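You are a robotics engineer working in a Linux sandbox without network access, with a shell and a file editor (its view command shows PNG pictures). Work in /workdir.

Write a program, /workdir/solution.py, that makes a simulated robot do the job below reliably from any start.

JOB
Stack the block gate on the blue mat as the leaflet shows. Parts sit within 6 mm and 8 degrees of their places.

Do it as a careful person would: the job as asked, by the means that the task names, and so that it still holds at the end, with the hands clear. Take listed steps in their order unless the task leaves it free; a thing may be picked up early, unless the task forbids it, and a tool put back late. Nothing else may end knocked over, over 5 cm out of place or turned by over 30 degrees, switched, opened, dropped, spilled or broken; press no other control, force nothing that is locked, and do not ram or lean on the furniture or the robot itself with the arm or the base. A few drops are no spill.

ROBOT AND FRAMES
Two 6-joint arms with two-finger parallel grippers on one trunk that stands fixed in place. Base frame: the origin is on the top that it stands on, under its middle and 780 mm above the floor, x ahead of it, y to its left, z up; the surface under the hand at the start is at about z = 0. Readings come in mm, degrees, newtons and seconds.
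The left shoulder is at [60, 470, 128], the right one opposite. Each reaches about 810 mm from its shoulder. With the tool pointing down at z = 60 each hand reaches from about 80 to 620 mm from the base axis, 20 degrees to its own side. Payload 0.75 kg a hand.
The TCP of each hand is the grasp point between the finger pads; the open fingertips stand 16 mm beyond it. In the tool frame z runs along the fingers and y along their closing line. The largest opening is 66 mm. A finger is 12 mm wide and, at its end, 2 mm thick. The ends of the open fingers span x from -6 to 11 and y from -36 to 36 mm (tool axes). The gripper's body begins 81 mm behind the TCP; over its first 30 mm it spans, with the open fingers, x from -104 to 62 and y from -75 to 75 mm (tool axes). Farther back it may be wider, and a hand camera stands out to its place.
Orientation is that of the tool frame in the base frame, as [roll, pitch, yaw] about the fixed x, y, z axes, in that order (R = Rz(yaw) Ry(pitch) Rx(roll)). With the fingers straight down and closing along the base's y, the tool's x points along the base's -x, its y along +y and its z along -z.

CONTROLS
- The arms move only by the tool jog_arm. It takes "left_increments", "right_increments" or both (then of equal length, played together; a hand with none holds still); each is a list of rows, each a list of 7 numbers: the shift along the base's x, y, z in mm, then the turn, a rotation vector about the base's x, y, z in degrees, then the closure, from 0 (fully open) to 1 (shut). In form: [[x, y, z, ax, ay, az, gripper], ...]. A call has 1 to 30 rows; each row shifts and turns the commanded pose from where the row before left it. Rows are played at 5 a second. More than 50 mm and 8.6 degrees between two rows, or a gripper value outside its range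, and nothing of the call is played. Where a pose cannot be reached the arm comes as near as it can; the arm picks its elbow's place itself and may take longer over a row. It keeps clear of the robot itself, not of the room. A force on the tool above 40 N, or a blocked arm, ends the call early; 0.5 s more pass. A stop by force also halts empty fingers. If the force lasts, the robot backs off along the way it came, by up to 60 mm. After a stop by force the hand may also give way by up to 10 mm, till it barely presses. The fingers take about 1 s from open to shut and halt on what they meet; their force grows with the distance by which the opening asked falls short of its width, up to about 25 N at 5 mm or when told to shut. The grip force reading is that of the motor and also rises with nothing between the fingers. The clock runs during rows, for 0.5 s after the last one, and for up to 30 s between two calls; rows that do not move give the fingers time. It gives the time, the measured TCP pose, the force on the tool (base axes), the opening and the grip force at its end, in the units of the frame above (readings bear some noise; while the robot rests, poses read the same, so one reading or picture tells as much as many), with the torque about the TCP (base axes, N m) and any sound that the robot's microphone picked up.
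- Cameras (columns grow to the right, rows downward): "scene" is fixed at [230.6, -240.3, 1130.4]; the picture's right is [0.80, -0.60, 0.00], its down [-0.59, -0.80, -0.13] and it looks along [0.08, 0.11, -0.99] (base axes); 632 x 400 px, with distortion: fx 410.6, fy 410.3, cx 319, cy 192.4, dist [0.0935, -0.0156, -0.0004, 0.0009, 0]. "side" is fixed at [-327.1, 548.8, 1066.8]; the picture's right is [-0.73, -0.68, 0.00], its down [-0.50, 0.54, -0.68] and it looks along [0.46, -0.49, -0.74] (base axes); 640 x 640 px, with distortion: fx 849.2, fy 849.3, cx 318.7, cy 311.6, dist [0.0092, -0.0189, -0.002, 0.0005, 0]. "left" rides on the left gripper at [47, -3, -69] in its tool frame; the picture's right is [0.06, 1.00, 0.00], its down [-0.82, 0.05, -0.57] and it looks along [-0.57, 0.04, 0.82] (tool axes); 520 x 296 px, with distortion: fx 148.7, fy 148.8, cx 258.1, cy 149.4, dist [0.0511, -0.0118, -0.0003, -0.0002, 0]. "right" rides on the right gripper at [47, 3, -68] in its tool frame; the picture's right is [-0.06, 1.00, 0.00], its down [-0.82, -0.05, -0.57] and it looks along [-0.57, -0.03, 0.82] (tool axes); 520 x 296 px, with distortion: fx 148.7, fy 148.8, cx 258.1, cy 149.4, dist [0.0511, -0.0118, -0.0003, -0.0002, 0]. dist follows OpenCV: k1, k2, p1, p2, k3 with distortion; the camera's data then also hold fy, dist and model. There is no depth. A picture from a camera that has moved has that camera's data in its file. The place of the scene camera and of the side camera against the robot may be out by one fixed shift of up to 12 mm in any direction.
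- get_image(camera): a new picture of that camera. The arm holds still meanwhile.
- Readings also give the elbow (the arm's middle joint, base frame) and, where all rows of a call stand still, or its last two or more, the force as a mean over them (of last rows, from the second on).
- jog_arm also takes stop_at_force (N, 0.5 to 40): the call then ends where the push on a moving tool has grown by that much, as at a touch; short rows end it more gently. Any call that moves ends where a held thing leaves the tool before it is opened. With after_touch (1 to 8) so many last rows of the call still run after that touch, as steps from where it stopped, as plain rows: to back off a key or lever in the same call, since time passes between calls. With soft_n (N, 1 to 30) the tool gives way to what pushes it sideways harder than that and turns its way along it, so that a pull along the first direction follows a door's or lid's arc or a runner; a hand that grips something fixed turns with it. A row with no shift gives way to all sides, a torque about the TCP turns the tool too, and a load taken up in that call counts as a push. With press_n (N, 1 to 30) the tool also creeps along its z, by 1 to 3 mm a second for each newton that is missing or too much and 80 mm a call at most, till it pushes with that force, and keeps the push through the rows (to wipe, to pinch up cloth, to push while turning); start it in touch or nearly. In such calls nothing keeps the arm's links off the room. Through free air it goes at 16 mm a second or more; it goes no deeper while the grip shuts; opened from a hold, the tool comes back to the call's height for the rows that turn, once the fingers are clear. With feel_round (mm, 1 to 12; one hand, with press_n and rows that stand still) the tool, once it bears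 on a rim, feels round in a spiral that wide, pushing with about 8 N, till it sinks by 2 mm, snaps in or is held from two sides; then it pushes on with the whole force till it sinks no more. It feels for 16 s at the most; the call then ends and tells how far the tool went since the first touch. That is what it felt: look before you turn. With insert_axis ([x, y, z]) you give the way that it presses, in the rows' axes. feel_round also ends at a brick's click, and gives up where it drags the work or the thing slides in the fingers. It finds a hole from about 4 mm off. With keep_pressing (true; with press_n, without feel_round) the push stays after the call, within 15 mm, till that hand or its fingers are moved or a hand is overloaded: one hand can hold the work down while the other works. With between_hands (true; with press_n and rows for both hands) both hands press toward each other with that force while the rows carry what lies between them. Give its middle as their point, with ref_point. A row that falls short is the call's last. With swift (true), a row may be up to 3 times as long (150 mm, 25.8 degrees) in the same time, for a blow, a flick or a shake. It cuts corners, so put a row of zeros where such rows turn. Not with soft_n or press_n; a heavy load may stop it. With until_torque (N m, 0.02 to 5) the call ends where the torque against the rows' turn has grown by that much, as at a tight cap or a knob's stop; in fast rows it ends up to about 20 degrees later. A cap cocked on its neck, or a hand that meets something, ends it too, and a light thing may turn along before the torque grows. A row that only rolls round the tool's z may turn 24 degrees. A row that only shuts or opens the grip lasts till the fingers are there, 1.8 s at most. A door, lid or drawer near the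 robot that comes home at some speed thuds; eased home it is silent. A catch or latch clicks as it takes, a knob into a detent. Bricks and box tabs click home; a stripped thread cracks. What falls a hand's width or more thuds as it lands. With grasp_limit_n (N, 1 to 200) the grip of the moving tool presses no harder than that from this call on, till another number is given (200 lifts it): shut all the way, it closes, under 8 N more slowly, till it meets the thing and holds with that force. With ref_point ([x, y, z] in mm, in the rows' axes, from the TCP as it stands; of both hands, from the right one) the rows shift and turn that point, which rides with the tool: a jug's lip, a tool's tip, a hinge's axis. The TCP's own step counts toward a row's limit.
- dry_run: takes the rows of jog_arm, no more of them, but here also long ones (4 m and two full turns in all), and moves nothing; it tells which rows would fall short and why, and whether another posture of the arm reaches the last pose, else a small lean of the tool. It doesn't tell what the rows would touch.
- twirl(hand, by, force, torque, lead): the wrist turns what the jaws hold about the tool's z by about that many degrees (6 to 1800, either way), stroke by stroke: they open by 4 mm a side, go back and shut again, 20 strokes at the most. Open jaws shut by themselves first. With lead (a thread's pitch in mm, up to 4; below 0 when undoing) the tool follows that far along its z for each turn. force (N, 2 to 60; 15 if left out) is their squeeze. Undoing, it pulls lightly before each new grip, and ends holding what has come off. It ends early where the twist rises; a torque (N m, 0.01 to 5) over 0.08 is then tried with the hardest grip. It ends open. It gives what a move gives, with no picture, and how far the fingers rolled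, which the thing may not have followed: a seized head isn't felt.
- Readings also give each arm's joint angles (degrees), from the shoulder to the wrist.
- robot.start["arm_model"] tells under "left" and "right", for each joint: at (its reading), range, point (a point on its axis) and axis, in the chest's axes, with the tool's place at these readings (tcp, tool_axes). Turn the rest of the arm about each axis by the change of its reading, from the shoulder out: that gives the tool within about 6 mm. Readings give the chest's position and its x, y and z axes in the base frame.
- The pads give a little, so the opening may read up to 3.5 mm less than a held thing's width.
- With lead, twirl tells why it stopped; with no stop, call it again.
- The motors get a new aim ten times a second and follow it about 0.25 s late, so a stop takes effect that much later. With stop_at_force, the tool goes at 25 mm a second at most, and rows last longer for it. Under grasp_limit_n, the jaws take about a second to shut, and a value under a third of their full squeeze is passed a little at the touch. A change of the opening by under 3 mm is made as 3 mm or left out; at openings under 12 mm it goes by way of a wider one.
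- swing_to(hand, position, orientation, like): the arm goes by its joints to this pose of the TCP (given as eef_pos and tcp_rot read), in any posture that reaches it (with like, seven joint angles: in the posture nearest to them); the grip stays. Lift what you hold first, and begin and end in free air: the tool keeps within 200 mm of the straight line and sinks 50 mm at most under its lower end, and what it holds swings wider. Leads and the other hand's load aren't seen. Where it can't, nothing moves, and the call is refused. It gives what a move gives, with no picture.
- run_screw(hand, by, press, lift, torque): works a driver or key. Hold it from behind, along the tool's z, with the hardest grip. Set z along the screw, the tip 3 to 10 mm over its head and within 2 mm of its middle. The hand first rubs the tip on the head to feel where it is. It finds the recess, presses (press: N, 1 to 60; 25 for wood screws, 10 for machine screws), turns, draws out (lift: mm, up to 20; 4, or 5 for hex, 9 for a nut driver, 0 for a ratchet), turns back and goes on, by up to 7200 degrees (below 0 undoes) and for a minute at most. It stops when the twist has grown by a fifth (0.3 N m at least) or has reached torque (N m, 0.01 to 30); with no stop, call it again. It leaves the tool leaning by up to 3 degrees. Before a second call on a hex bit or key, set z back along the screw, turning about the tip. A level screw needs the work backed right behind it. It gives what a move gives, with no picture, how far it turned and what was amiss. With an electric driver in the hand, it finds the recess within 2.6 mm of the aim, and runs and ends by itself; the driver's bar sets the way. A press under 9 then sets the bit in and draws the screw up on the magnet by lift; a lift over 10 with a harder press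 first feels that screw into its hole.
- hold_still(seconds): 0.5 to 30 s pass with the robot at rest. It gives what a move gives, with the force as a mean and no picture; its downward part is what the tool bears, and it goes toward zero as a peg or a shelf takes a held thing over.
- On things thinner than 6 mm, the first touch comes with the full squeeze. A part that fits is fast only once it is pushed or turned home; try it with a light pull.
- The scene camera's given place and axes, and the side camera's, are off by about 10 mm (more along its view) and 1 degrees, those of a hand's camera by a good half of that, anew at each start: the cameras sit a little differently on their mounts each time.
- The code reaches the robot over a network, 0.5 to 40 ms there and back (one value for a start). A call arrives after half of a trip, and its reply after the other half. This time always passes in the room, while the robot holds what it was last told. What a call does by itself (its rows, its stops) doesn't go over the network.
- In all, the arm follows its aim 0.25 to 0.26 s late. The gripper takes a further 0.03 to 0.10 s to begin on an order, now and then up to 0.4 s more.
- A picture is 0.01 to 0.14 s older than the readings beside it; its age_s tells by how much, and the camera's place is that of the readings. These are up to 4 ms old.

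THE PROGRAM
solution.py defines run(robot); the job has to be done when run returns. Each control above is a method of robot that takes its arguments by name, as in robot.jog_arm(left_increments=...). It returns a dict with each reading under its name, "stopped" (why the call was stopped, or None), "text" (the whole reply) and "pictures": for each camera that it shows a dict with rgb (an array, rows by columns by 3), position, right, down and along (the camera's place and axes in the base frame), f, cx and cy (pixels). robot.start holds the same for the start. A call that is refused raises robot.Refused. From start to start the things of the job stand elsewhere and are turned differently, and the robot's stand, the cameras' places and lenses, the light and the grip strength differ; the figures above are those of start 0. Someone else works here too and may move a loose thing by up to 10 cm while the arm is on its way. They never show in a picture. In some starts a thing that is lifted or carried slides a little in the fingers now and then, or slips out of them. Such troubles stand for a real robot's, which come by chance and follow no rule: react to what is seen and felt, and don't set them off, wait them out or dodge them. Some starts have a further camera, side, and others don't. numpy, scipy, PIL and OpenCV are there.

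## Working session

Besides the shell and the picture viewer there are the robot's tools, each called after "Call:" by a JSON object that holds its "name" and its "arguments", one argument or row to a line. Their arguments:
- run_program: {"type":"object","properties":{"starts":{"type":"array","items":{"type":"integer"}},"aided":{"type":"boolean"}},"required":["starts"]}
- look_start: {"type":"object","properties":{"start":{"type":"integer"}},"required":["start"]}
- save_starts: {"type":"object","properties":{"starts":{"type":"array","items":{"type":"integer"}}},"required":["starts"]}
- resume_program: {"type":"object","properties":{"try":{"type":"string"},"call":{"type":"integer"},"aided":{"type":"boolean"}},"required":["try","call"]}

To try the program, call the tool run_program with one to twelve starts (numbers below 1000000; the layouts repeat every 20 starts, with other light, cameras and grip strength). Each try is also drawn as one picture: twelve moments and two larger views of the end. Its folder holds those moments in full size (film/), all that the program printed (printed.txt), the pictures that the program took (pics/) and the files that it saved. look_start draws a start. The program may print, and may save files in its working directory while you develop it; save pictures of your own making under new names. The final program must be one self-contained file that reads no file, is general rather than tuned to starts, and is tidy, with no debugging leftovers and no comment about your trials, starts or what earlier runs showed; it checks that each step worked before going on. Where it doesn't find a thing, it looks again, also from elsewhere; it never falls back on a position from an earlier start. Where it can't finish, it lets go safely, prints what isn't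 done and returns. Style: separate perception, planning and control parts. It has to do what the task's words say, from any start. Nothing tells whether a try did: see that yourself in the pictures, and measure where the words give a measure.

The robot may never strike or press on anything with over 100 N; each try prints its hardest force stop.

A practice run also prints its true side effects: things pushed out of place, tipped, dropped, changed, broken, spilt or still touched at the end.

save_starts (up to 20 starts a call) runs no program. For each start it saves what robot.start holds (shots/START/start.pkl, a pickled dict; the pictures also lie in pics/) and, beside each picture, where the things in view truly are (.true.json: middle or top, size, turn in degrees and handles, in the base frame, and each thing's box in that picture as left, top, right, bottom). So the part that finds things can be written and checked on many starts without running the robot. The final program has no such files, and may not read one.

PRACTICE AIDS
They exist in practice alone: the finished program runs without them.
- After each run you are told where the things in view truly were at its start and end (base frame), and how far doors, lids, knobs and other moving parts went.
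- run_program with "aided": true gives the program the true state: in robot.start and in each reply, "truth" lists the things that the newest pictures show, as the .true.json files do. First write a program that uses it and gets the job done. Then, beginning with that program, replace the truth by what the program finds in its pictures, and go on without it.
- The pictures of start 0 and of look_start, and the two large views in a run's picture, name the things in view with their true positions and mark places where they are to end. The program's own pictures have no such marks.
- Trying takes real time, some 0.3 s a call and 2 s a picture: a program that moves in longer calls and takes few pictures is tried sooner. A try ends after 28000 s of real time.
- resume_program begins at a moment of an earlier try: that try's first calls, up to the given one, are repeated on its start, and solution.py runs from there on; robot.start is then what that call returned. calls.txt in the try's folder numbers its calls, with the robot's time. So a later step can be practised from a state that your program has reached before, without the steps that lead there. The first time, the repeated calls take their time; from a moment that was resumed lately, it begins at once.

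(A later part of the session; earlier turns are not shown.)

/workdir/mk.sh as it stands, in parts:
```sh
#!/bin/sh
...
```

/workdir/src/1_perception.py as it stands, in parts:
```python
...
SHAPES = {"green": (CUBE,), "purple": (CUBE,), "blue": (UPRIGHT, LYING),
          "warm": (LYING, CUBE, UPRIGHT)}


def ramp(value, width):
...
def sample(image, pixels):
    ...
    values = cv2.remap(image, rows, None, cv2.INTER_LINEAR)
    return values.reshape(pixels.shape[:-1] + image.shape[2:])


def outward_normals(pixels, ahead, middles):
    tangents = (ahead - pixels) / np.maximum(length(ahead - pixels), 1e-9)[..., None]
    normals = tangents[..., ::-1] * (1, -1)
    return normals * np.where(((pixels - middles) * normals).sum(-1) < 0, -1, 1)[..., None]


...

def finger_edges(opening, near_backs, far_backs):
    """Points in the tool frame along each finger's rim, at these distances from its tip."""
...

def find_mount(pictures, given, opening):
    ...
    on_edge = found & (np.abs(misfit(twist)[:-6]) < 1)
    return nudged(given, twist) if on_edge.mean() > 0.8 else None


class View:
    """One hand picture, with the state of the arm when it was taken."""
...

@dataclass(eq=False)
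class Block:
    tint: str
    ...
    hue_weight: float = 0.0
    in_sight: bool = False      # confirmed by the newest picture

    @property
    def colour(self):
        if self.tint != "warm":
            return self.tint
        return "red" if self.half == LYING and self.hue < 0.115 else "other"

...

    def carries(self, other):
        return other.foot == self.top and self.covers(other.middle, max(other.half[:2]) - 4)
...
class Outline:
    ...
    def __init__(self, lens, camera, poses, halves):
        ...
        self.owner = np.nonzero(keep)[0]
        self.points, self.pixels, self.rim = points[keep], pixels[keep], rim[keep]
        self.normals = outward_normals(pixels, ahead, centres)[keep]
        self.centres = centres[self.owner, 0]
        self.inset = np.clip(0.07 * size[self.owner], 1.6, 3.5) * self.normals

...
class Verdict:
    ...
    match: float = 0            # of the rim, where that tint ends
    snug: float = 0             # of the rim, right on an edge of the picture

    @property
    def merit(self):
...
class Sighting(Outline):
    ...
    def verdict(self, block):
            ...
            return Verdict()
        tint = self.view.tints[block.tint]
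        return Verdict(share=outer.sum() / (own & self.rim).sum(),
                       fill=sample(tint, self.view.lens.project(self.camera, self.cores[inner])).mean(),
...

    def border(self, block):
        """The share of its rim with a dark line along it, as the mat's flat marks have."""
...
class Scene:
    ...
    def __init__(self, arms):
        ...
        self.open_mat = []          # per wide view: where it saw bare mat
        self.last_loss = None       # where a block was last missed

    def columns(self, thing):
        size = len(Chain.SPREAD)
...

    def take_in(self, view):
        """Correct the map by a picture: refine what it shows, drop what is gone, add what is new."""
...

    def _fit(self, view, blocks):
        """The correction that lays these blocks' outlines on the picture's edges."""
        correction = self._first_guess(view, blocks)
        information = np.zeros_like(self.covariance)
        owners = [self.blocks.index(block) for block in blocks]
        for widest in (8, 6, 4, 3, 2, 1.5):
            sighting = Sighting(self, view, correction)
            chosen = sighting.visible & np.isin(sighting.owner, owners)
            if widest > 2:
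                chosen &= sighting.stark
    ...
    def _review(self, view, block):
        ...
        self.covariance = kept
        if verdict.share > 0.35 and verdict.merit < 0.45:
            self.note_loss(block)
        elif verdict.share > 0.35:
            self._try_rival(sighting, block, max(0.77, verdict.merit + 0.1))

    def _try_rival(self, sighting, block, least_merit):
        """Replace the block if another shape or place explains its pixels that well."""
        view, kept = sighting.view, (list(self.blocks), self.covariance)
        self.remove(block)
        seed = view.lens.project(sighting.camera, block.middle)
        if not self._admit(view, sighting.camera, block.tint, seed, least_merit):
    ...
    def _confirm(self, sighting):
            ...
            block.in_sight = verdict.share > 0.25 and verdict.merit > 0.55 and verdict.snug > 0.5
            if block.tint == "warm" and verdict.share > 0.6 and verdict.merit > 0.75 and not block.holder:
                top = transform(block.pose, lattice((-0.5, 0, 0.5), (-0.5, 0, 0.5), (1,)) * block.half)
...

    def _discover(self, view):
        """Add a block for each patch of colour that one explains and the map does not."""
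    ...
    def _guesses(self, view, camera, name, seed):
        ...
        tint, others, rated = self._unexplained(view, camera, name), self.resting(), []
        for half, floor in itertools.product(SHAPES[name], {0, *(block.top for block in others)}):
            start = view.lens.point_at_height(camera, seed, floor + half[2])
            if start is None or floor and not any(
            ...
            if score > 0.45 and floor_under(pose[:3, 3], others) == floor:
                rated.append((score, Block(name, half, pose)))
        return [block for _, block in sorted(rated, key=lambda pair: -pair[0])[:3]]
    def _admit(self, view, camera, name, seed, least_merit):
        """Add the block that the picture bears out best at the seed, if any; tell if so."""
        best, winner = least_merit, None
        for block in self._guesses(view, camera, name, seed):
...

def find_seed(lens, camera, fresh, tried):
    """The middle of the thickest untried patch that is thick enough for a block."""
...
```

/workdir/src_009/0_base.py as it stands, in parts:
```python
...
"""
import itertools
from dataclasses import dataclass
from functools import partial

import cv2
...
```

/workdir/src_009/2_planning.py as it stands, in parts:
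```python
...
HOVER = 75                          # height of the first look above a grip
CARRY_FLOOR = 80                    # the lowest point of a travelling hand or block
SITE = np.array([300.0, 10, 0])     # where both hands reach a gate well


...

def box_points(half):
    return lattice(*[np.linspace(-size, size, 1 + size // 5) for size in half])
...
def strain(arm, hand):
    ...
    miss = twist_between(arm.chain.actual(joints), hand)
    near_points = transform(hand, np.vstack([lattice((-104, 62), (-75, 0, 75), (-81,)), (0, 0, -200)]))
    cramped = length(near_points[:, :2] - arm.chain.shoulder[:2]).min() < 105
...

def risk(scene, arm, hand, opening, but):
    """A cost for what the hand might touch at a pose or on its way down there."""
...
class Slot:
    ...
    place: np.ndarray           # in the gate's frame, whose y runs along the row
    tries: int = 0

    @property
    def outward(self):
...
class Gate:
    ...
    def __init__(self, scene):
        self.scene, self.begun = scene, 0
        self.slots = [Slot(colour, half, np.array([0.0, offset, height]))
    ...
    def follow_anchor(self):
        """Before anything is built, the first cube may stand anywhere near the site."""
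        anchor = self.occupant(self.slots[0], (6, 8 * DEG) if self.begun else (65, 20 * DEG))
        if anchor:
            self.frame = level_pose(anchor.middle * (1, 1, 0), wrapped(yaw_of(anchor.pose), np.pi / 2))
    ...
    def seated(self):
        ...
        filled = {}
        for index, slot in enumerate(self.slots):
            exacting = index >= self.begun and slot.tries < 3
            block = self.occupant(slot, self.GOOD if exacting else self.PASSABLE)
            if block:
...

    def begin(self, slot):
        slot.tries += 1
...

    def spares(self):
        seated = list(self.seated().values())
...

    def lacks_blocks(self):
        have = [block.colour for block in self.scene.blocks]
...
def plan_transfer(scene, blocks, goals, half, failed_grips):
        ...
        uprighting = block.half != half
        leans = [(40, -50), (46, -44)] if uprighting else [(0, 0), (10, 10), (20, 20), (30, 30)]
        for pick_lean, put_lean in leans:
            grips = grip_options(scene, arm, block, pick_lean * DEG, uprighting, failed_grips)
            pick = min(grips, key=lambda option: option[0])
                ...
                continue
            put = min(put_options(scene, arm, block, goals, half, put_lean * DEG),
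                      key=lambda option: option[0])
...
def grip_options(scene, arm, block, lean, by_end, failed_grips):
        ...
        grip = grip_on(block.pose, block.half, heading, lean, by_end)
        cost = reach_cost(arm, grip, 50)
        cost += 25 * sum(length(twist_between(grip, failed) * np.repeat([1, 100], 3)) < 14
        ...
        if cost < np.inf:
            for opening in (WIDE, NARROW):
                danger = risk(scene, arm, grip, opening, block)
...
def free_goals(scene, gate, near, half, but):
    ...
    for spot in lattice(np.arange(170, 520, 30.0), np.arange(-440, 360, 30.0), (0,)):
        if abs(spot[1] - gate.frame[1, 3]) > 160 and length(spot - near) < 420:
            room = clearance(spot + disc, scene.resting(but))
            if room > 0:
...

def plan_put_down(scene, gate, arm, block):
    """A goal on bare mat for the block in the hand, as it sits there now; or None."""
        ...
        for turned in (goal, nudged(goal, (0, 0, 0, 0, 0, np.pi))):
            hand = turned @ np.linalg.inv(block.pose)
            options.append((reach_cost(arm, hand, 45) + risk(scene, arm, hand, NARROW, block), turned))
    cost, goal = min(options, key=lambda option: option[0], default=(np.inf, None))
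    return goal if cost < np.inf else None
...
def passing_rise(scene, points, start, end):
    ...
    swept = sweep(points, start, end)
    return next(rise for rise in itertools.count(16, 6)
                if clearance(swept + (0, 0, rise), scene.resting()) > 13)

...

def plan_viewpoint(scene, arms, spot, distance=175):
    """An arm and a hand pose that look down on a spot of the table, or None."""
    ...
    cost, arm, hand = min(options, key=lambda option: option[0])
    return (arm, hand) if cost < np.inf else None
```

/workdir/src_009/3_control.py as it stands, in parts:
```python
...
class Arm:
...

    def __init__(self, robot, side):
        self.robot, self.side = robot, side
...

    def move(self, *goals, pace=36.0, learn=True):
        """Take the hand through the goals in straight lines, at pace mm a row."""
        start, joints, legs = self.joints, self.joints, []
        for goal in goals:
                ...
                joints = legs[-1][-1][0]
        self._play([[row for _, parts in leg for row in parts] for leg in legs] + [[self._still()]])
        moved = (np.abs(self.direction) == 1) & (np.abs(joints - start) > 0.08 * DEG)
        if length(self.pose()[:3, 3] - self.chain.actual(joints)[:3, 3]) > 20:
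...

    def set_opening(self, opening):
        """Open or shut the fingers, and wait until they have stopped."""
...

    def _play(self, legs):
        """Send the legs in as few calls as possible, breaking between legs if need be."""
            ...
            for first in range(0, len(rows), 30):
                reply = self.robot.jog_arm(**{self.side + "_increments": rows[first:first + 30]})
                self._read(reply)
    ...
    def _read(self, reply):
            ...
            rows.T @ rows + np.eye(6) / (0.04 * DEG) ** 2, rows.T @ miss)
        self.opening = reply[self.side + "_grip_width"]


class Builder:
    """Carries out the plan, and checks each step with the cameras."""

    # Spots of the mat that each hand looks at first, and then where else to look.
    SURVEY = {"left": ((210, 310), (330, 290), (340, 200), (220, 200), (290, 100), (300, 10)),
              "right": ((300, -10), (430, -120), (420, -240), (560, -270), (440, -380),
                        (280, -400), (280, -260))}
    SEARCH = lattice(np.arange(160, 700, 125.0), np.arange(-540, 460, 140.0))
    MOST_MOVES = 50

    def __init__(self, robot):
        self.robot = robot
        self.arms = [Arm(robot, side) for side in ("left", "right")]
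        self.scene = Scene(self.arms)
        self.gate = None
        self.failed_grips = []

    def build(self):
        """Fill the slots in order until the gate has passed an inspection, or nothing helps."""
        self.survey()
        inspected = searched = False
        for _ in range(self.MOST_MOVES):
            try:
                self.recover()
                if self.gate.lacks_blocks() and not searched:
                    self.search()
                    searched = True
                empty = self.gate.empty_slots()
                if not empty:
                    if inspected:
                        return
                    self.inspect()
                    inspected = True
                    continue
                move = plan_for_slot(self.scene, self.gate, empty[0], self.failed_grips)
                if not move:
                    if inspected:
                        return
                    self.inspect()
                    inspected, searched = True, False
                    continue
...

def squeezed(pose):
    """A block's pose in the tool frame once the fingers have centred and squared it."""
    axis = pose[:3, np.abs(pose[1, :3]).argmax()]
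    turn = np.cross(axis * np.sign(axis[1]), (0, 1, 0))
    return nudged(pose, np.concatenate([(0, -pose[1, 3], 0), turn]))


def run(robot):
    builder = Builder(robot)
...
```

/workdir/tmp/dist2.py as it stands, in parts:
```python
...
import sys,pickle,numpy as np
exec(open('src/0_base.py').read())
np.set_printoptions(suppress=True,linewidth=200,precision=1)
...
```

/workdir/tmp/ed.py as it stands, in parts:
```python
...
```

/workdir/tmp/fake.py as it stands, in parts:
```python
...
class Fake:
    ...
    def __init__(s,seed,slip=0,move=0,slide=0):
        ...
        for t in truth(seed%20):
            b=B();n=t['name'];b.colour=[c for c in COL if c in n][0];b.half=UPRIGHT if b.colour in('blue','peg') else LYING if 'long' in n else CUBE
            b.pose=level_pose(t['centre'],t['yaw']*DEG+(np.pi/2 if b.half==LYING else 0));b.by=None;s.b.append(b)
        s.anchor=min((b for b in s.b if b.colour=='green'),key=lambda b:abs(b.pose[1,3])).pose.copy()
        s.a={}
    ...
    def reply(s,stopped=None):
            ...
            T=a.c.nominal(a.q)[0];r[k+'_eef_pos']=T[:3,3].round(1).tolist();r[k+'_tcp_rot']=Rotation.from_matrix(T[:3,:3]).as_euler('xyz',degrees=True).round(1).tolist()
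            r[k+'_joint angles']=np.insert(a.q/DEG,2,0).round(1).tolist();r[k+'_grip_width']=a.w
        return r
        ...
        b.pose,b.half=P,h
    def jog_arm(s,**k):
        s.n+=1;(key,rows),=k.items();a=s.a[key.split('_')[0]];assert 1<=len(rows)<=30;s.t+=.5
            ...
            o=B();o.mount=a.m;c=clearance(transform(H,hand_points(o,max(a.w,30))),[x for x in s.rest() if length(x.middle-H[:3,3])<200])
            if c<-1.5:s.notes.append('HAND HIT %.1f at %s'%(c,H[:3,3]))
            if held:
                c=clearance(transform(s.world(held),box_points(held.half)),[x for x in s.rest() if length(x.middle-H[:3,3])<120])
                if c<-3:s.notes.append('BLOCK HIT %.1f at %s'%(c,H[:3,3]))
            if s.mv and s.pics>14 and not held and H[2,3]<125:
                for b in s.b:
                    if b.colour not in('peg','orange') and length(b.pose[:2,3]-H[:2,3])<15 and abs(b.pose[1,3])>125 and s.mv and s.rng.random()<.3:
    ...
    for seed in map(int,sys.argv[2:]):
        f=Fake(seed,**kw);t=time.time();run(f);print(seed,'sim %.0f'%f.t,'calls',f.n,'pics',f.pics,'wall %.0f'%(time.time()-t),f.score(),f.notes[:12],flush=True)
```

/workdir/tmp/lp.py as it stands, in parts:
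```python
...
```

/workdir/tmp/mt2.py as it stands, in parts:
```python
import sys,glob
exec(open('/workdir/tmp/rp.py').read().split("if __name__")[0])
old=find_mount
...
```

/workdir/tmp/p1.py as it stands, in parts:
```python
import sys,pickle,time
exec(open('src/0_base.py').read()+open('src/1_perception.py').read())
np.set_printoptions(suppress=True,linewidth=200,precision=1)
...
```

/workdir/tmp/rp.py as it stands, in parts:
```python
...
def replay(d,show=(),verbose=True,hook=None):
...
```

Call:
{"name": "run_program", "arguments": {
  "starts": [13],
  "aided": true
}}

```text
start 13: the program ran to its end; ended at 56 s after 42 calls; force stops 0; side effects: none; picture: runs/011_start13/film.png
truly, at the start (base frame, mm): green block middle [315.0, 23.0, 15.0], turned 176.0 degrees; purple block middle [489.0, -277.0, 15.0], turned 172.0 degrees; purple block middle [463.0, -387.0, 15.0], turned -156.0 degrees; green block middle [262.0, 309.0, 15.0], turned -167.0 degrees; green block middle [386.0, -367.0, 15.0], turned -156.0 degrees; long blue block middle [554.0, -214.0, 30.0], turned -154.0 degrees; long blue block middle [349.0, 219.0, 30.0], turned -138.0 degrees; long blue block middle [434.0, -140.0, 30.0], turned 178.0 degrees; long red block middle [339.0, -449.0, 15.0], turned -178.0 degrees; long red block middle [234.0, -338.0, 15.0], turned -155.0 degrees; green block middle [272.0, 246.0, 15.0], turned -179.0 degrees; purple block middle [273.0, 202.0, 15.0], turned -177.0 degrees; purple block middle [171.0, 310.0, 15.0], turned 169.0 degrees; green block middle [212.0, 254.0, 15.0], turned 167.0 degrees; round peg middle [415.0, 235.0, 30.0], turned 180.0 degrees; round peg middle [415.0, 300.0, 30.0], turned 180.0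 degrees
truly, at the end (base frame, mm): green block middle [315.0, 23.0, 15.0], turned 176.0 degrees; purple block middle [489.0, -277.0, 15.0], turned 172.0 degrees; purple block middle [463.0, -387.0, 15.0], turned -156.0 degrees; green block middle [262.0, 309.0, 15.0], turned -167.0 degrees; green block middle [386.0, -367.0, 15.0], turned -156.0 degrees; long blue block middle [554.0, -214.0, 30.0], turned -154.0 degrees; long blue block middle [349.0, 219.0, 30.0], turned -138.0 degrees; long blue block middle [434.0, -140.0, 30.0], turned 178.0 degrees; long red block middle [339.0, -449.0, 15.0], turned -178.0 degrees; long red block middle [234.0, -338.0, 15.0], turned -155.0 degrees; green block middle [272.0, 246.0, 15.0], turned -179.0 degrees; purple block middle [273.0, 202.0, 15.0], turned -177.0 degrees; purple block middle [171.0, 310.0, 15.0], turned 169.0 degrees; green block middle [212.0, 254.0, 15.0], turned 167.0 degrees; long orange block middle [301.0, -152.0, 15.0], turned -179.0 degrees; round peg middle [415.0, 235.0, 30.0], turned 180.0 degrees
```

```bash
cd /workdir; ./mk.sh; cat $(ls -d runs/011_*)/out.txt | cut -c1-330
```

```text
1610 solution.py
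[  6   0 -20] {'stop_at_force': 14} t10.1 [243.2, -562.2, 133.5] [-0.2, -0.8, 4.4] 
[ -6   0 -20] {'stop_at_force': 14} t11.4 [238.2, -561.0, 112.8] [1.4, -0.3, 4.1] 
[  0   6 -20] {'stop_at_force': 14} t12.8 [237.6, -556.1, 92.8] [0.6, 0.0, 3.9] 
[  0  -6 -20] {'stop_at_force': 14} t14.2 [237.6, -560.9, 74.3] [-0.2, 0.8, 4.1] 
[ 0  0 20] {'stop_at_force': 14} t15.5 [234.7, -560.0, 87.0] [1.5, -0.1, -6.2] 
[  0   0 -30] {'stop_at_force': 14} t17.2 [237.7, -561.6, 63.9] [0.6, 0.2, 4.7] 
[  0   0 -28] {'stop_at_force': 14} t23.0 [238.7, -562.0, 16.4] [1.3, -1.6, 5.5] stopped in row 2 (right hand): the force on the tool changed by as much as was asked; the commanded pose now lies on the row's line, as far along as the tool got
[0 0 0] {} t23.9 [238.7, -562.0, 16.5] [0.9, -2.2, 5.6] 
[ 0.   0.  -1.5] {} t24.9 [238.9, -562.1, 16.4] [-2.4, 1.3, 12.4] 
[ 0.   0.  -1.5] {} t25.8 [239.0, -562.1, 16.2] [-6.8, 1.7, 24.8] 
[  6   0 -20] {'stop_at_force': 14} t36.2 [305.1, -76.1, 132.2] [-0.3, 0.1, 2.4] 
[ -6   0 -20] {'stop_at_force': 14} t37.6 [301.4, -78.2, 112.2] [0.8, 1.6, 3.5] 
[  0   6 -20] {'stop_at_force': 14} t39.0 [301.2, -72.4, 92.5] [0.4, 0.3, 3.0] 
[  0  -6 -20] {'stop_at_force': 14} t40.3 [298.7, -76.3, 72.7] [0.1, 1.0, 4.5] 
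[ 0  0 20] {'stop_at_force': 14} t41.7 [297.3, -78.9, 79.4] [-0.4, 0.0, -4.7] 
[  0   0 -30] {'stop_at_force': 14} t43.4 [299.4, -75.6, 63.2] [1.2, 0.9, 4.7] 
[  0   0 -28] {'stop_at_force': 14} t48.7 [301.0, -79.6, 18.1] [-3.4, -6.3, -0.4] stopped in row 2 (right hand): the force on the tool changed by as much as was asked; the commanded pose now lies on the row's line, as far along as the tool got
[0 0 0] {} t49.6 [300.8, -80.1, 19.4] [-3.4, -4.9, 0.6] 
[ 0.   0.  -1.5] {} t50.6 [300.8, -80.0, 19.4] [-1.4, -2.4, 0.7] 
[ 0.   0.  -1.5] {} t51.5 [301.4, -79.6, 19.1] [-1.3, -2.8, 2.9] 
[ 0.   0.  -1.5] {} t52.4 [301.3, -79.3, 18.0] [-4.4, -6.2, 5.1] 
```

```bash
cd /workdir; export OMP_NUM_THREADS=1 OPENBLAS_NUM_THREADS=1; cat > tmp/sv.py <<'E'
# map after the survey against the truth
import sys
exec(open('/workdir/tmp/rp.py').read().split("if __name__")[0])
exec(os.environ.get('X',''))
class Done(Exception):pass
tot=[0,0,0]
for d in sys.argv[1:]:
    L,E,T=pickle.load(open(d+'/log.pkl','rb'));V=[x for x in T if x[0]=='take_in'];r0=next(x[1] for x in V if x[2][1]=='right');N=sum(x[1]<=r0 for x in V);cnt=[0];S=[]
    def hook(i,sc,v,L):
        cnt[0]+=1
        if cnt[0]==N:S.append(sc);raise Done
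    try:replay(d,verbose=False,hook=hook)
    except Done:pass
    sc=S[0];from truth import truth
    TT=[t for t in truth(int(d.split('start')[1])%20) if any(c in t['name'] for c in('green','purple','blue','red','long orange'))]
    if not any('orange' in t['name'] for t in TT):TT.append(dict(name='long orange block',centre=[301,-152,15],yaw=0))
    miss=[];used=[];bad=[]
    for t in TT:
        c=[b for b in sc.blocks if (b.colour in t['name'] or b.colour=='other' and 'orange' in t['name'] and b.half==LYING) and length(b.middle-t['centre'])<16]
        if c:
            used+=c[:1];e=wrapped(yaw_of(c[0].pose)-t['yaw']*DEG,np.pi/2)/DEG
            if abs(e)>5:bad.append('%s yaw%.0f'%(c[0].colour,e))
        else:
            k=[round(m,2) for m,b in getattr(sc,'clues',[]) if length(b.middle[:2]-t['centre'][:2])<35 and (b.colour in t['name'] or b.colour=='other' and 'orange' in t['name'])]
            miss.append('%s%s clue%s'%(t['name'][:-6],np.array(t['centre'][:2]).astype(int),max(k,default='-')))
    ex=['%s%s%s'%(b.colour,b.half[1:],b.middle[:2].astype(int)) for b in sc.blocks if b not in used and not(b.half==CUBE and b.middle[1]<-430)]
    tot[0]+=len(miss);tot[1]+=len(ex);tot[2]+=len(bad)
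    if miss or ex or bad:print(d[5:],'MISS',miss,'EXTRA',ex,bad)
print('missing, extra, bad',tot)
E
python3 tmp/sv.py runs/00[789]_* | cut -c1-220
```

```text
007_start12 MISS ['long blue[ 561 -130] clue-'] EXTRA [] []
007_start6 MISS ['long orange[ 301 -152] clue-'] EXTRA [] []
008_start10 MISS ['long orange[ 301 -152] clue-'] EXTRA [] []
008_start9 MISS ['long red[ 277 -316] clue-', 'long orange[ 301 -152] clue-'] EXTRA ['other(15, 15)[ 277 -303]'] []
009_start211 MISS ['long red[ 264 -388] clue-', 'long red[ 302 -267] clue-'] EXTRA ['other(15, 15)[ 272 -399]'] []
009_start333 MISS ['long orange[ 301 -152] clue-'] EXTRA [] []
009_start959 MISS ['long orange[ 301 -152] clue-'] EXTRA [] []
missing, extra, bad [9, 2, 0]
```

```bash
cd /workdir; export OMP_NUM_THREADS=1 OPENBLAS_NUM_THREADS=1; python3 - <<'E'
import sys;sys.path.insert(0,'tmp')
from ed import Ed
e=Ed('src/1_perception.py')
e.rep('''          "warm": (LYING, CUBE, UPRIGHT)}
''','''          "warm": (LYING, CUBE, UPRIGHT)}
REDDEST_ORANGE = 0.115
''')
e.rep('''    return values.reshape(pixels.shape[:-1] + image.shape[2:])
''','''    return values.reshape(pixels.shape[:-1] + image.shape[2:])


def hue_of(rgb, pixels):
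    """Zero for pure red and one for yellow, whatever the glare."""
    red, green, blue = np.median(sample(rgb, pixels), 0)
    return (green - blue) / max(red - blue, 1)
''')
e.rep('''    in_sight: bool = False      # confirmed by the newest picture
''','''    in_sight: bool = False      # confirmed by the newest picture
    doubts: int = 0             # pictures in a row that failed to show it
''')
e.rep("self.hue < 0.115","self.hue < REDDEST_ORANGE")
e.rep('''    def carries(self, other):''','''    def overlaps(self, other):
        inner = transform(self.pose, lattice(*[np.linspace(-1, 1, 5)] * 2, (0,)) * np.subtract(self.half, 3))
        return (self.foot < other.top and other.foot < self.top
                and any(other.covers(point, 0) for point in inner))

    def carries(self, other):''')
e.rep('''        self.points, self.pixels, self.rim = points[keep], pixels[keep], rim[keep]
''','''        self.points, self.pixels, self.rim = points[keep], pixels[keep], rim[keep]
        # Beside a face that shows as a sliver, its two edges are easily mixed up.
        self.sliver = (rim & (np.abs(facing.max(-1) * size - 2.2) < 1.3))[keep]
''')
e.rep('''    snug: float = 0             # of the rim, right on an edge of the picture
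''','''    snug: float = 0             # of the rim, right on an edge of the picture
    other: float = 0            # of the inside, plainly showing something else
''')
e.between('''        tint = self.view.tints[block.tint]
        return Verdict''','''    def border''','''        cores = self.view.lens.project(self.camera, self.cores[inner])
        shown = {name: sample(tint, cores) for name, tint in self.view.tints.items()}
        # Glare can make any face look like a blue one.
        others = [shown[name] for name in shown if name not in (block.tint, "blue")]
        return Verdict(share=outer.sum() / (own & self.rim).sum(), fill=shown[block.tint].mean(),
                       match=self.agreement(self.view.tints[block.tint], outer).mean(),
                       snug=self.find_edges(outer, np.ones(outer.sum()), any_outside=True)[1].mean(),
                       other=np.max(others, 0).mean())

''')
e.rep('''        self.last_loss = None       # where a block was last missed
''','''        self.last_loss = None       # where a block was last missed
        self.clues = []             # rated guesses that were too weak for the map
''')
e.rep('''    def _fit(self, view, blocks):
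        """The correction that lays these blocks' outlines on the picture's edges."""
        correction = self._first_guess(view, blocks)
''','''    def _fit(self, view, blocks, close=False):
        """The correction that lays these blocks' outlines on the picture's edges."""
        correction = np.zeros(len(self.covariance)) if close else self._first_guess(view, blocks)
''')
e.rep('''        for widest in (8, 6, 4, 3, 2, 1.5):
            sighting = Sighting(self, view, correction)
            chosen = sighting.visible & np.isin(sighting.owner, owners)
''','''        for widest in (3, 2, 2, 1.5) if close else (8, 6, 4, 3, 2, 1.5):
            sighting = Sighting(self, view, correction)
            chosen = sighting.visible & ~sighting.sliver & np.isin(sighting.owner, owners)
''')
e.between('''        if verdict.share > 0.35 and verdict.merit < 0.45:''','''    def _try_rival''','''        if verdict.share > 0.35:
            block.doubts += verdict.merit < 0.45
            if verdict.merit < 0.45 and (verdict.other > 0.35 or block.doubts > 2):
                self.note_loss(block)
            else:
                self._try_rival(sighting, block, max(0.77, verdict.merit + 0.1))

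''')
e.between('''            if block.tint == "warm" and verdict.share > 0.6''','''    def _discover''','''            if block.in_sight:
                block.doubts = 0
            if block.tint == "warm" and verdict.share > 0.6 and verdict.merit > 0.75 and not block.holder:
                top = transform(block.pose, lattice((-0.5, 0, 0.5), (-0.5, 0, 0.5), (1,)) * block.half)
                hue = hue_of(sighting.view.rgb, sighting.view.lens.project(sighting.camera, top))
                block.hue_weight += 1
                block.hue += (hue - block.hue) / block.hue_weight

''')
e.rep('''        for half, floor in itertools.product(SHAPES[name], {0, *(block.top for block in others)}):
''','''        hue = hue_of(view.rgb, seed + lattice((-2, 0, 2), (-2, 0, 2)))
        shapes = (LYING, UPRIGHT) if name == "warm" and hue < REDDEST_ORANGE else SHAPES[name]
        for half, floor in itertools.product(shapes, {0, *(block.top for block in others)}):
''')
e.rep("rated.append((score, Block(name, half, pose)))","rated.append((score, Block(name, half, pose, hue=hue)))")
e.between('''        best, winner = least_merit, None''','''def find_seed''','''        trials = [self._try_out(view, block) for block in self._guesses(view, camera, name, seed)]
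        trials = [(verdict, *rest) for verdict, *rest in trials
                  if verdict.share > 0.4 and verdict.fill > 0.85 and verdict.merit > 0.6]
        if not trials:
            return False
        verdict, border, block, fit = max(trials, key=lambda trial: trial[0].merit)
        if border > 0.8:
            return False
        fitted = replace(block, pose=nudged(block.pose, fit[0][-6:]))
        whole = verdict.share > (0.82 if name == "blue" or block.colour == "red" else 0.6)
        if verdict.merit < least_merit or not whole or any(map(fitted.overlaps, self.resting())):
            self.clues.append((verdict.merit, fitted))
            return False
        self.add(block, self.FOUND)
        self._commit(*fit)
        return True

    def _try_out(self, view, block):
        """The verdict on a guessed block, its border, the block and its fit."""
        self.add(block, self.FOUND)
        fit = self._fit(view, [block], close=True)
        sighting = Sighting(self, view, fit[0])
        self.remove(block)
        return sighting.verdict(block), sighting.border(block), block, fit


''')
e.save()
Ed('src/0_base.py').rep("import dataclass","import dataclass, replace").save()
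E
python3 tmp/sv.py runs/00[789]_* | cut -c1-220
```

```text
007_start12 MISS ['long blue[ 561 -130] clue1.0'] EXTRA [] []
missing, extra, bad [1, 0, 0]
```

```bash
cd /workdir; export OMP_NUM_THREADS=1 OPENBLAS_NUM_THREADS=1; (python3 tmp/rp.py runs/008_* > tmp/o1 2>&1 &) ; python3 tmp/rp.py runs/009_start{211,333,454,696,717,838,959} runs/007_start{0,1,12} > tmp/o2 2>&1; sleep 20; cat tmp/o1 tmp/o2 | grep -v '^  ' | cut -c1-400
```

```text
runs/008_start10 223:+o[419,236,30]
runs/008_start2 
runs/008_start3 162:+o[700,-449,15]
runs/008_start4 
runs/008_start5 
runs/008_start7 
runs/008_start8 97:+o[698,-450,15]
runs/008_start9 103:+o[703,-448,15]
rms [0.55, 0.78, 0.61, 0.53] max [1.6 1.7 1.5 1.8]
runs/009_start211 119:+o[701,-447,15] 321:+o[427,237,30] 323:-o[427,237,30]
runs/009_start333 256:+o[414,232,30]
runs/009_start454 
runs/009_start696 269:+o[696,-453,15]
runs/009_start717 
runs/009_start838 
runs/009_start959 
runs/007_start0 
runs/007_start1 
runs/007_start12 192:+b[560,-131,30]
rms [0.51, 0.7, 0.49, 0.38] max [1.2 2.  1.5 1.2]
```

```bash
cd /workdir; export OMP_NUM_THREADS=1 OPENBLAS_NUM_THREADS=1; python3 - <<'E'
import sys;sys.path.insert(0,'tmp')
from ed import Ed
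e=Ed('src/2_planning.py')
e.rep('''CARRY_FLOOR = 80                    # the lowest point of a travelling hand or block
''','''CARRY_FLOOR = 80                    # the lowest point of a travelling hand or block
APPROACH_FLOOR = 38                 # the same on the last stretch, just over a cube
''')
e.between('''    near_points = transform(hand''','''def risk(''','''    radius = length((hand[:3, 3] - 100 * hand[:3, 2] - arm.chain.shoulder)[:2])
    if (length(miss[:3]) > 0.5 or length(miss[3:]) > 0.5 * DEG or radius < 145
            or not 36 < elbow < 160 or pitch < 15 or abs(forearm) > 100 or abs(roll) > 140):
        return np.inf
    return max(0, 62 - elbow) + 2 * max(0, elbow - 140) + max(0, 200 - radius) + 0.1 * abs(roll)


''')
e.rep('''    tries: int = 0
''','''    tries: int = 0
    accepted: bool = False      # it was filled when the newest move began
''')
e.rep("self.scene, self.begun = scene, 0","self.scene = scene")
e.rep('''        anchor = self.occupant(self.slots[0], (6, 8 * DEG) if self.begun else (65, 20 * DEG))
''','''        begun = any(slot.tries for slot in self.slots)
        anchor = self.occupant(self.slots[0], (6, 8 * DEG) if begun else (65, 20 * DEG))
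''')
e.rep('''        for index, slot in enumerate(self.slots):
            exacting = index >= self.begun and slot.tries < 3
''','''        for slot in self.slots:
            exacting = not slot.accepted and slot.tries < 3
''')
e.between('''    def begin(self, slot):''','''    def spares''','''    def next_slot(self):
        return next(iter(self.empty_slots()), None)

    def begin(self, slot):
        seated = self.seated()
        for other in self.slots:
            other.accepted = other in seated
        slot.tries += 1

''')
e.between('''    def lacks_blocks''','''@dataclass(eq=False)
class Move''','''    def lacking_colours(self):
        have = [block.colour for block in self.scene.blocks]
        need = [slot.colour for slot in self.slots]
        return {colour for colour in need if have.count(colour) < need.count(colour)}


''')
e.rep('''        leans = [(40, -50), (46, -44)] if uprighting else [(0, 0), (10, 10), (20, 20), (30, 30)]
        for pick_lean, put_lean in leans:
''','''        for pick_lean in (40, 46) if uprighting else (0, 10, 20, 30, 42):
''')
e.rep("goals, half, put_lean * DEG),","goals, half, (pick_lean - 90 * uprighting) * DEG),")
e.between('''        cost = reach_cost(arm, grip, 50)''','''            for opening in''','''        failures = sum(length(twist_between(grip, failed) * np.repeat([1, 100], 3)) < 14
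                       for failed in failed_grips)
        cost = reach_cost(arm, grip, 50) + 40 * failures
        if cost < np.inf and failures < 3:
''')
e.rep('''        if abs(spot[1] - gate.frame[1, 3]) > 160 and length(spot - near) < 420:
''','''        from_shoulders = min(length((spot - arm.chain.shoulder)[:2]) for arm in scene.arms)
        if abs(spot[1] - gate.frame[1, 3]) > 160 and length(spot - near) < 420 and from_shoulders > 230:
''')
e.rep('''    return next(rise for rise in itertools.count(16, 6)
''','''    return next(rise for rise in itertools.count(max(16, APPROACH_FLOOR - swept[:, 2].min()), 6)
''')
e.rep('''def plan_put_down(scene, gate, arm, block):''','''def holding_cost(scene, arm, block, goal):
    """The cost of setting the held block down at the goal, as it sits in the hand."""
    hand = goal @ np.linalg.inv(block.pose)
    return reach_cost(arm, hand, 45) + risk(scene, arm, hand, NARROW, block)


def can_fill(scene, gate, slot, block):
    """Is the slot the next one, and free and in reach for this held block?"""
    return (slot is gate.next_slot() and (block.colour, block.half) == (slot.colour, slot.half)
            and not gate.in_the_way(slot) and holding_cost(scene, block.holder, block, gate.pose(slot)) < np.inf)


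def plan_put_down(scene, gate, arm, block):''')
e.rep('''            hand = turned @ np.linalg.inv(block.pose)
            options.append((reach_cost(arm, hand, 45) + risk(scene, arm, hand, NARROW, block), turned))
''','''            options.append((holding_cost(scene, arm, block, turned), turned))
''')
e.s+='''
def plan_search(scene, gate, turn):
    """Spots to look at and from how far: clues first, then outwards from the last loss."""
    centre = (SITE if scene.last_loss is None else scene.last_loss)[:2]
    ring = [centre + 90 * rotation((0, 0, turn + angle))[:2, 0] for angle in np.arange(0, 360, 90) * DEG]
    grid = lattice(np.arange(160, 700, 125.0), np.arange(-540, 460, 140.0)) - 35 * (turn % 2)
    wide = [centre, *ring, *sorted(grid, key=lambda spot: length(spot - centre))]
    visited = []
    while wide and gate.lacking_colours():
        clues = [(merit, clue.middle[:2]) for merit, clue in scene.clues
                 if clue.colour in gate.lacking_colours() and merit > 0.7
                 and not any(map(clue.overlaps, scene.resting()))
                 and all(length(clue.middle[:2] - spot) > 25 for spot in visited)]
        if clues and len(visited) < 8:
            visited.append(max(clues, key=lambda clue: clue[0])[1])
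            yield visited[-1], 115
        else:
            yield wide.pop(0), 175


def plan_inspection(gate, arm):
    """A hand pose that looks at the gate's face from that arm's side, or None."""
    point = transform(gate.frame, np.array([-55, 45 * np.sign(arm.chain.shoulder[1]), 235]))
    hand = hand_pose(point, yaw_of(gate.frame) + arm.chain.bearing(point) / 3, 25 * DEG)
    return hand if strain(arm, hand) < np.inf else None


def rest_pose(arm):
    point = np.array([280, 340 * np.sign(arm.chain.shoulder[1]), 215])
    return hand_pose(point, arm.chain.bearing(point), 0)

'''
e.rep("def plan_viewpoint(scene, arms, spot, distance=175):","def plan_viewpoint(scene, arms, spot, distance):")
e.rep("else None\n\n\ndef plan_search" if False else "    return (arm, hand) if cost < np.inf else None\n\n","    return (arm, hand) if cost < np.inf else None\n\n")
e.save()

e=Ed('src/3_control.py')
e.rep('''    def __init__(self, robot, side):''','''    TOUCH = 20                                  # N, at which a careful move stops

    def __init__(self, robot, side):''')
e.between('''    def move(self, *goals''','''        start, joints, legs''','''    def move(self, *goals, pace=36.0, careful=False, learn=True):
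        """Take the hand through the goals in straight lines, at pace mm a row."""
''')
e.rep('''        self._play([[row for _, parts in leg for row in parts] for leg in legs] + [[self._still()]])
''','''        self._play([[row for _, parts in leg for row in parts] for leg in legs] + [[self._still()]],
                   **({"stop_at_force": self.TOUCH} if careful else {}))
''')
e.rep('''    def set_opening(self''','''    def can_sink(self, depth):
        """Does the robot's own model let the hand go straight down that far?"""
        rows = [[0, 0, -depth / 3, 0, 0, 0, self.closure]] * 3
        return "fall short" not in self.robot.dry_run(**{self.side + "_increments": rows})["text"]

    def set_opening(self''')
e.rep("def _play(self, legs):","def _play(self, legs, **options):")
e.rep('''rows[first:first + 30]})''','''rows[first:first + 30]}, **options)''')
e.rep('''        self.opening = reply[self.side + "_grip_width"]
''','''        self.opening = reply[self.side + "_grip_width"]
        self.is_pressing = reply[self.side + "_contact_force"][2] > 14
''')
e.s=e.s[:e.s.index('class Builder:')]+'''class Builder:
    """Carries out the plan, and checks each step with the cameras."""

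    # Spots of the mat that each hand looks at first.
    SURVEY = {"left": ((210, 310), (330, 290), (340, 200), (220, 200), (290, 100), (300, 10)),
              "right": ((300, -10), (430, -120), (540, -150), (560, -270), (420, -240), (440, -380),
                        (280, -400), (280, -270), (290, -160))}
    MOST_STEPS, MOST_IDLE_STEPS = 90, 16

    def __init__(self, robot):
        self.robot = robot
        self.arms = [Arm(robot, side) for side in ("left", "right")]
        self.scene = Scene(self.arms)
        self.gate = None
        self.unsurveyed = list(self.arms)
        self.failed_grips = []
        self.rounds = itertools.count()     # varies the viewpoints when it looks again
        self.tried = set()                  # the remedies used since the last move

    # ------------------------------------------------------------- the job

    def build(self):
        """Take steps until the gate has passed an inspection, or nothing helps."""
        idle = 0
        for _ in range(self.MOST_STEPS):
            seated = len(self.gate.seated()) if self.gate else 0
            try:
                if not (self.advance() if self.gate else self.survey()):
                    return
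            except (Setback, self.robot.Refused) as setback:
                print("Trying again:", setback)
            idle = 0 if self.gate and len(self.gate.seated()) > seated else idle + 1
            if idle > self.MOST_IDLE_STEPS:
                return

    def advance(self):
        """Take the most urgent step, and tell whether there was one."""
        self.recover()
        for arm in self.arms:
            if self.scene.held_by(arm):
                self.dispose(arm)
                return True
        slot = self.gate.next_slot()
        if self.gate.lacking_colours() and self.once(self.search):
            return True
        if (not slot or slot.accepted) and self.once(self.inspect):
            return True
        if not slot:
            return False
        move = plan_for_slot(self.scene, self.gate, slot, self.failed_grips)
        if not move:
            return self.once(self.inspect) or self.once(self.review)
        self.tried &= {self.search} if self.gate.lacking_colours() else set()
        self.pick(move)
        self.place(move.arm, move.goal, move.slot)
        return True

    def once(self, remedy):
        """Use the remedy unless it has been used since the last move; tell if so."""
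        if remedy in self.tried:
            return False
        remedy()
        self.tried.add(remedy)
        return True

    def finish(self):
        """Leave the hands empty and clear of the gate, and say what is not done."""
        for step, arm in itertools.product((self.put_down, self.let_go, self.park), self.arms):
            try:
                self.recover()
                if self.scene.held_by(arm) or step == self.park:
                    step(arm)
            except (Setback, self.robot.Refused) as trouble:
                print("While clearing the hands:", trouble)
        if not self.gate:
            print("Not done: the mat could not be surveyed, and nothing is stacked.")
        elif self.gate.empty_slots():
            print("Not done:", ", ".join(map(str, self.gate.empty_slots())))
        else:
            print("The gate is stacked.")

    # ------------------------------------------------------------- looking

    def survey(self):
        """Look over the mat with each hand, which also shows how its camera sits."""
        distance = 175 + 15 * (next(self.rounds) % 3)
        for arm in self.arms:
            if arm.aim is None:
                arm.take_over(max(20, 230 - arm.pose()[2, 3]))
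            arm.move(rest_pose(arm))
        while self.unsurveyed:
            arm, shots = self.unsurveyed[0], []
            for spot in self.SURVEY[arm.side]:
                viewpoint = plan_viewpoint(self.scene, [arm], np.array(spot, float), distance)
                if viewpoint:
                    self.travel(*viewpoint)
                    shots.append((arm.picture(), arm.joints))
            pictures = [picture for picture, _ in shots]
            given = np.linalg.inv(arm.chain.nominal(arm.joints)[0]) @ camera_pose(pictures[-1])
            mount = find_mount(pictures, given, arm.opening)
            if mount is None:
                raise Setback("the fingers cannot be made out in the pictures")
            arm.mount = mount
            for picture, joints in shots:
                self.scene.take_in(View(picture, arm, joints, arm.opening))
            self.unsurveyed.remove(arm)
        self.gate = Gate(self.scene)
        return True

    def look(self, arm):
        self.check_hold(arm)
        self.scene.take_in(View(arm.picture(), arm, arm.joints, arm.opening))
        self.gate.follow_anchor()

    def look_at(self, spot, distance):
        viewpoint = plan_viewpoint(self.scene, self.arms, spot, distance)
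        if viewpoint:
            self.travel(*viewpoint, FULL)
            self.look(viewpoint[0])

    def search(self):
        for spot, distance in plan_search(self.scene, self.gate, next(self.rounds)):
            self.look_at(spot, distance)

    def inspect(self):
        for arm in self.arms:
            hand = plan_inspection(self.gate, arm)
            if hand is not None:
                self.travel(arm, hand, FULL)
                self.look(arm)

    def review(self):
        """Look closely at every loose block, and allow a new search."""
        for block in self.gate.spares():
            self.look_at(block.middle[:2], 115)
        self.tried.discard(self.search)

    # -------------------------------------------------------------- moving

    def park(self, arm):
        if length(arm.pose()[:3, 3] - rest_pose(arm)[:3, 3]) > 30:
            arm.move(*plan_route(self.scene, arm, rest_pose(arm), arm.opening))

    def travel(self, arm, goal, opening=None):
        """Go to the goal over everything, with the other arm out of the way."""
        for other in self.arms:
            if other is not arm:
                self.park(other)
        route = plan_route(self.scene, arm, goal, max(opening or 0, arm.opening))
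        if opening and opening > arm.opening + 2 and route[0][2, 3] > arm.pose()[2, 3] + 10:
            arm.move(route.pop(0))
        if opening:
            arm.closure = float(1 - opening / FULL)
        if transform(goal, moving_points(self.scene, arm, arm.opening))[:, 2].min() > CARRY_FLOOR - 15:
            arm.move(*route)
        else:
            arm.move(*route[:-1])
            arm.move(goal, careful=True)

    def pick(self, move):
        """Look at the block twice on the way down, grasp it and lift it."""
        arm, block = move.arm, move.block
        planned = block.pose @ move.grip
        self.failed_grips.append(planned)       # until it has held
        self.travel(arm, raised(planned, HOVER), move.opening)
        if not arm.can_sink(HOVER + 3):
            self.failed_grips += [planned, planned]
            raise Setback("the grip is out of reach")
        for rise in (36, 0):
            self.look(arm)
            grip = self.check_grip(move, planned)
            aside = grip[:3, 3] - arm.pose()[:3, 3]
            if length(aside[:2]) > 3:
                arm.move(raised(grip, -aside[2]), pace=20)
            arm.move(raised(grip, rise), pace=20, careful=True)
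        if arm.is_pressing:
            raise Setback("the fingers came down on something")
        if length(arm.pose()[:3, 3] - grip[:3, 3]) > 2.5:
            arm.move(grip, learn=False)
        hand = arm.pose()
        arm.set_opening(0)
        if not arm.is_gripping():
            self.scene.doubt(block)
            raise Setback("the fingers did not close on the block")
        self.failed_grips.pop()
        if move.slot:
            self.gate.begin(move.slot)
        self.scene.note_grasp(arm, block, squeezed(np.linalg.inv(hand) @ grip @ move.in_hand), move.half)
        arm.move(raised(hand, 40), pace=20)
        self.look(arm)

    def check_grip(self, move, planned):
        """The grip as the newest picture has it, if it is still much as planned."""
        block = move.block
        if not block.in_sight or block not in self.scene.blocks:
            self.scene.doubt(block)
            raise Setback("the block is not where it was")
        grip = block.pose @ move.grip
        change = twist_between(planned, grip)
        if length(change[:3]) > 15 or length(change[3:]) > 12 * DEG:
            raise Setback("the block has been moved")
        if risk(self.scene, move.arm, grip, move.opening, block) > move.risk + 25:
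            raise Setback("something is in the way of the grip")
        return grip

    def place(self, arm, goal, slot=None):
        """Bring the held block in from the camera's side, lower it by sight and let go."""
        block = self.scene.held_by(arm)

        def target(shift):
            pose = self.gate.pose(slot) if slot else goal
            return shifted(pose @ np.linalg.inv(block.pose), shift)

        def check():
            self.look(arm)
            if not (can_fill(self.scene, self.gate, slot, block) if slot
                    else holding_cost(self.scene, arm, block, goal) < np.inf):
                raise Setback("the block can no longer be set down there")

        up = np.array([0, 0, 1.0])
        back = target(0)[:3, 0] * (1, 1, 0)
        back *= (90 if slot else 0) / length(back)
        ease = self.gate.frame[:3, 1] * 4 * slot.outward if slot else 0 * up
        rise = passing_rise(self.scene, moving_points(self.scene, arm, 30), target(back), target(ease))
        self.travel(arm, target(back + (rise + 6) * up))
        check()
        if slot:
            rise = passing_rise(self.scene, moving_points(self.scene, arm, 30), target(back), target(ease))
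            arm.move(target(ease + rise * up), pace=25)
            check()
        aside = (target(ease) - arm.pose())[:3, 3]
        if length(aside[:2]) > 2:
            arm.move(target(ease - aside[2] * up))
        arm.move(target(ease + 8 * up), pace=15, careful=True)
        check()
        for allowed in (1.0, 1.2, 1.4, 1.8, 2.4, np.inf):
            self.touch_down(arm, target(0))
            miss = twist_between(arm.pose() @ block.pose, target(0) @ block.pose)
            if max(length(miss[:2]), abs(miss[5]) / DEG) < allowed:
                break
        self.release(arm, round((target(0) @ block.pose)[2, 3]))

    def touch_down(self, arm, hand):
        """Line up just above the pose, and sink until the held block rests."""
        for gap in (5, 4):
            arm.move(raised(hand, gap))
            if length((arm.pose() - hand)[:2, 3]) < 1.2:
                break
        self.check_hold(arm)
        arm.move(raised(hand, -1), careful=True, learn=False)
        gap = (arm.pose() - hand)[2, 3]
        if gap > 1 and not arm.is_pressing:
            arm.move(raised(hand, -1 - gap), careful=True, learn=False)

    def release(self, arm, height):
        """Open the fingers, back off upwards and see where the block has come to rest."""
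        self.check_hold(arm)
        block, hand = self.scene.held_by(arm), arm.pose()
        roomy = risk(self.scene, arm, hand, WIDE, block) < 15
        pose = hand @ block.pose
        self.scene.note_release(block, level_pose((*pose[:2, 3], height), yaw_of(pose)))
        arm.set_opening(WIDE if roomy else NARROW)
        arm.move(raised(hand, 45), pace=15)
        self.look(arm)

    # ------------------------------------------------------------ setbacks

    def check_hold(self, arm):
        if self.scene.held_by(arm) and not arm.is_gripping():
            raise Setback("the block has slipped out of the fingers")

    def recover(self):
        """Open fingers that hold nothing, and bring both arms back to a known command."""
        for arm in self.arms:
            block = self.scene.held_by(arm)
            lost = block and not arm.is_gripping()
            if lost:
                self.scene.note_loss(block)
                self.tried.clear()
            if not self.scene.held_by(arm) and arm.opening < NARROW - 3:
                arm.set_opening(NARROW)
            if arm.aim is None:
                arm.take_over(45)
            if lost:
                self.look(arm)

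    def dispose(self, arm):
        """Set down a block that is still in the hand: in its slot if that can be, else aside."""
        self.look(arm)
        slot = self.gate.next_slot()
        if slot and slot.tries < 5 and can_fill(self.scene, self.gate, slot, self.scene.held_by(arm)):
            self.gate.begin(slot)
            self.place(arm, None, slot)
        else:
            self.put_down(arm)

    def put_down(self, arm):
        goal = plan_put_down(self.scene, self.gate, arm, self.scene.held_by(arm))
        if goal is None:
            self.let_go(arm)
        else:
            self.place(arm, goal)

    def let_go(self, arm):
        """Lower the held block away from the gate until it touches, and leave it there."""
        self.park(arm)
        block = self.scene.held_by(arm)
        lowest = transform(arm.pose(), moving_points(self.scene, arm, 30))[:, 2].min()
        with contextlib.suppress(Setback):
            arm.move(raised(arm.pose(), -lowest), pace=12, careful=True, learn=False)
        self.scene.note_loss(block)
        arm.set_opening(NARROW)
        arm.take_over(CARRY_FLOOR)


def run(robot):
    builder = Builder(robot)
    builder.build()
    builder.finish()
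'''
e.save()

e=Ed('src/2_planning.py')
e.rep('''def box_points(half):''','''def squeezed(pose):
    """A block's pose in the tool frame once the fingers have centred and squared it."""
    axis = pose[:3, np.abs(pose[1, :3]).argmax()]
    turn = np.cross(axis * np.sign(axis[1]), (0, 1, 0))
    return nudged(pose, np.concatenate([(0, -pose[1, 3], 0), turn]))


def box_points(half):''')
e.rep('''    @property
    def outward''','''    def __str__(self):
        return f"the {self.colour} block {self.place[1]:.0f} mm along the row and {self.place[2]:.0f} mm up"

    @property
    def outward''')
e.save()
e=Ed('src/1_perception.py')
e.rep('''def finger_edges(''','''def camera_pose(picture):
    axes = nearest_rotation([picture[key] for key in ("right", "down", "along")]).T
    return make_pose(picture["position"], axes)


def finger_edges(''')
e.rep('''    def take_in(self, view):''','''    def doubt(self, block):
        """Note that a block was not found where it should be; in the end it counts as gone."""
        block.doubts += 1
        if block.doubts > 2 and block in self.blocks:
            self.note_loss(block)

    def take_in(self, view):''')
e.between('''        if verdict.share > 0.35:
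            block.doubts''','''    def _try_rival''','''        if verdict.share <= 0.35:
            return
        if verdict.merit > 0.45:
            self._try_rival(sighting, block, max(0.77, verdict.merit + 0.1))
        elif verdict.other > 0.35:
            self.note_loss(block)
        else:
            self.doubt(block)

''')
e.save()
Ed('src/0_base.py').rep("import itertools\n","import contextlib\nimport itertools\n").rep("from functools import partial\n","").save()
e=Ed('tmp/fake.py')
e.rep("b=B();n=t['name'];b.colour","b=B();n=t['name']\n            if not any(c in n for c in COL):continue\n            b.colour")
e.rep("r[k+'_grip_width']=a.w","r[k+'_grip_width']=a.w;r[k+'_contact_force']=[0,0,4]")
e.rep("    def jog_arm(s,**k):","    def dry_run(s,**k):return dict(text='every row is in reach')\n    def jog_arm(s,stop_at_force=None,**k):")
e.rep("            if c<-1.5:s.notes.append('HAND HIT %.1f at %s'%(c,H[:3,3]))","            if c<-1.5:\n                s.notes.append('%s %.1f at %s'%('touch' if stop_at_force else 'HAND HIT',c,H[:3,3]))\n                if stop_at_force:a.aim=raised(a.aim,8);s.step(a);return s.reply('touch')")
e.rep("if c<-3:s.notes.append('BLOCK HIT %.1f at %s'%(c,H[:3,3]))","if c<-3:\n                    s.notes.append('%s %.1f at %s'%('btouch' if stop_at_force else 'BLOCK HIT',c,H[:3,3]))\n                    if stop_at_force:a.aim=raised(a.aim,4);s.step(a);return s.reply('touch')")
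e.rep("f.score(),f.notes[:12]","'err %.1f'%f.score().max(),'; '.join(f.notes)[:330]")
e.save()
E
tail -42 src/2_planning.py | head -8; (python3 tmp/fake.py "" 13 11 > tmp/o1 2>&1 &); python3 tmp/fake.py "" 4 12 2>&1 | tail -12; sleep 5; cat tmp/o1
```

```text
    for arm, lean in itertools.product(arms, np.array([0, 12, 24, 36]) * DEG):
        hand = hand_pose(np.array([*spot[:2], 15.0]), arm.chain.bearing(spot), lean)
        hand = shifted(hand, -distance * hand[:3, 2])
        while clearance(transform(hand, hand_points(arm, FULL)), scene.resting()) < 25:
            hand = shifted(hand, -10 * hand[:3, 2])
        options.append((strain(arm, hand) + 0.5 * lean / DEG
                        + 0.1 * length(spot[:2] - arm.chain.shoulder[:2]), arm, hand))
    cost, arm, hand = min(options, key=lambda option: option[0])
4 sim 116 calls 73 pics 0 wall 1 err 332.0 
Trying again: touch
Trying again: touch
Trying again: touch
Trying again: touch
Trying again: touch
Trying again: touch
Trying again: touch
Trying again: touch
Trying again: touch
Not done: the red block 31 mm along the row and 105 mm up, the red block -31 mm along the row and 105 mm up, the green block 0 mm along the row and 135 mm up, the purple block 46 mm along the row and 135 mm up, the purple block -46 mm along the row and 135 mm up, the green block 0 mm along the row and 165 mm up
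12 sim 397 calls 363 pics 122 wall 41 err 379.0 btouch -5.8 at [295.8  31.  106.7]; btouch -5.3 at [295.6  31.1 107.1]; btouch -4.0 at [295.6  31.2 108.4]; btouch -3.6 at [295.6  31.1 108.8]; btouch -3.6 at [295.6  31.1 108.8]; release gap 2.7 tilt 9; btouch -5.8 at [295.9  30.5 106.1]; release gap 3.2 tilt 9; btouch -6.7 at [295.5  30.9 105.3]; release gap 3.4 tilt 9; BLOCK 
The gate is stacked.
13 sim 338 calls 305 pics 108 wall 33 err 1.5 
```

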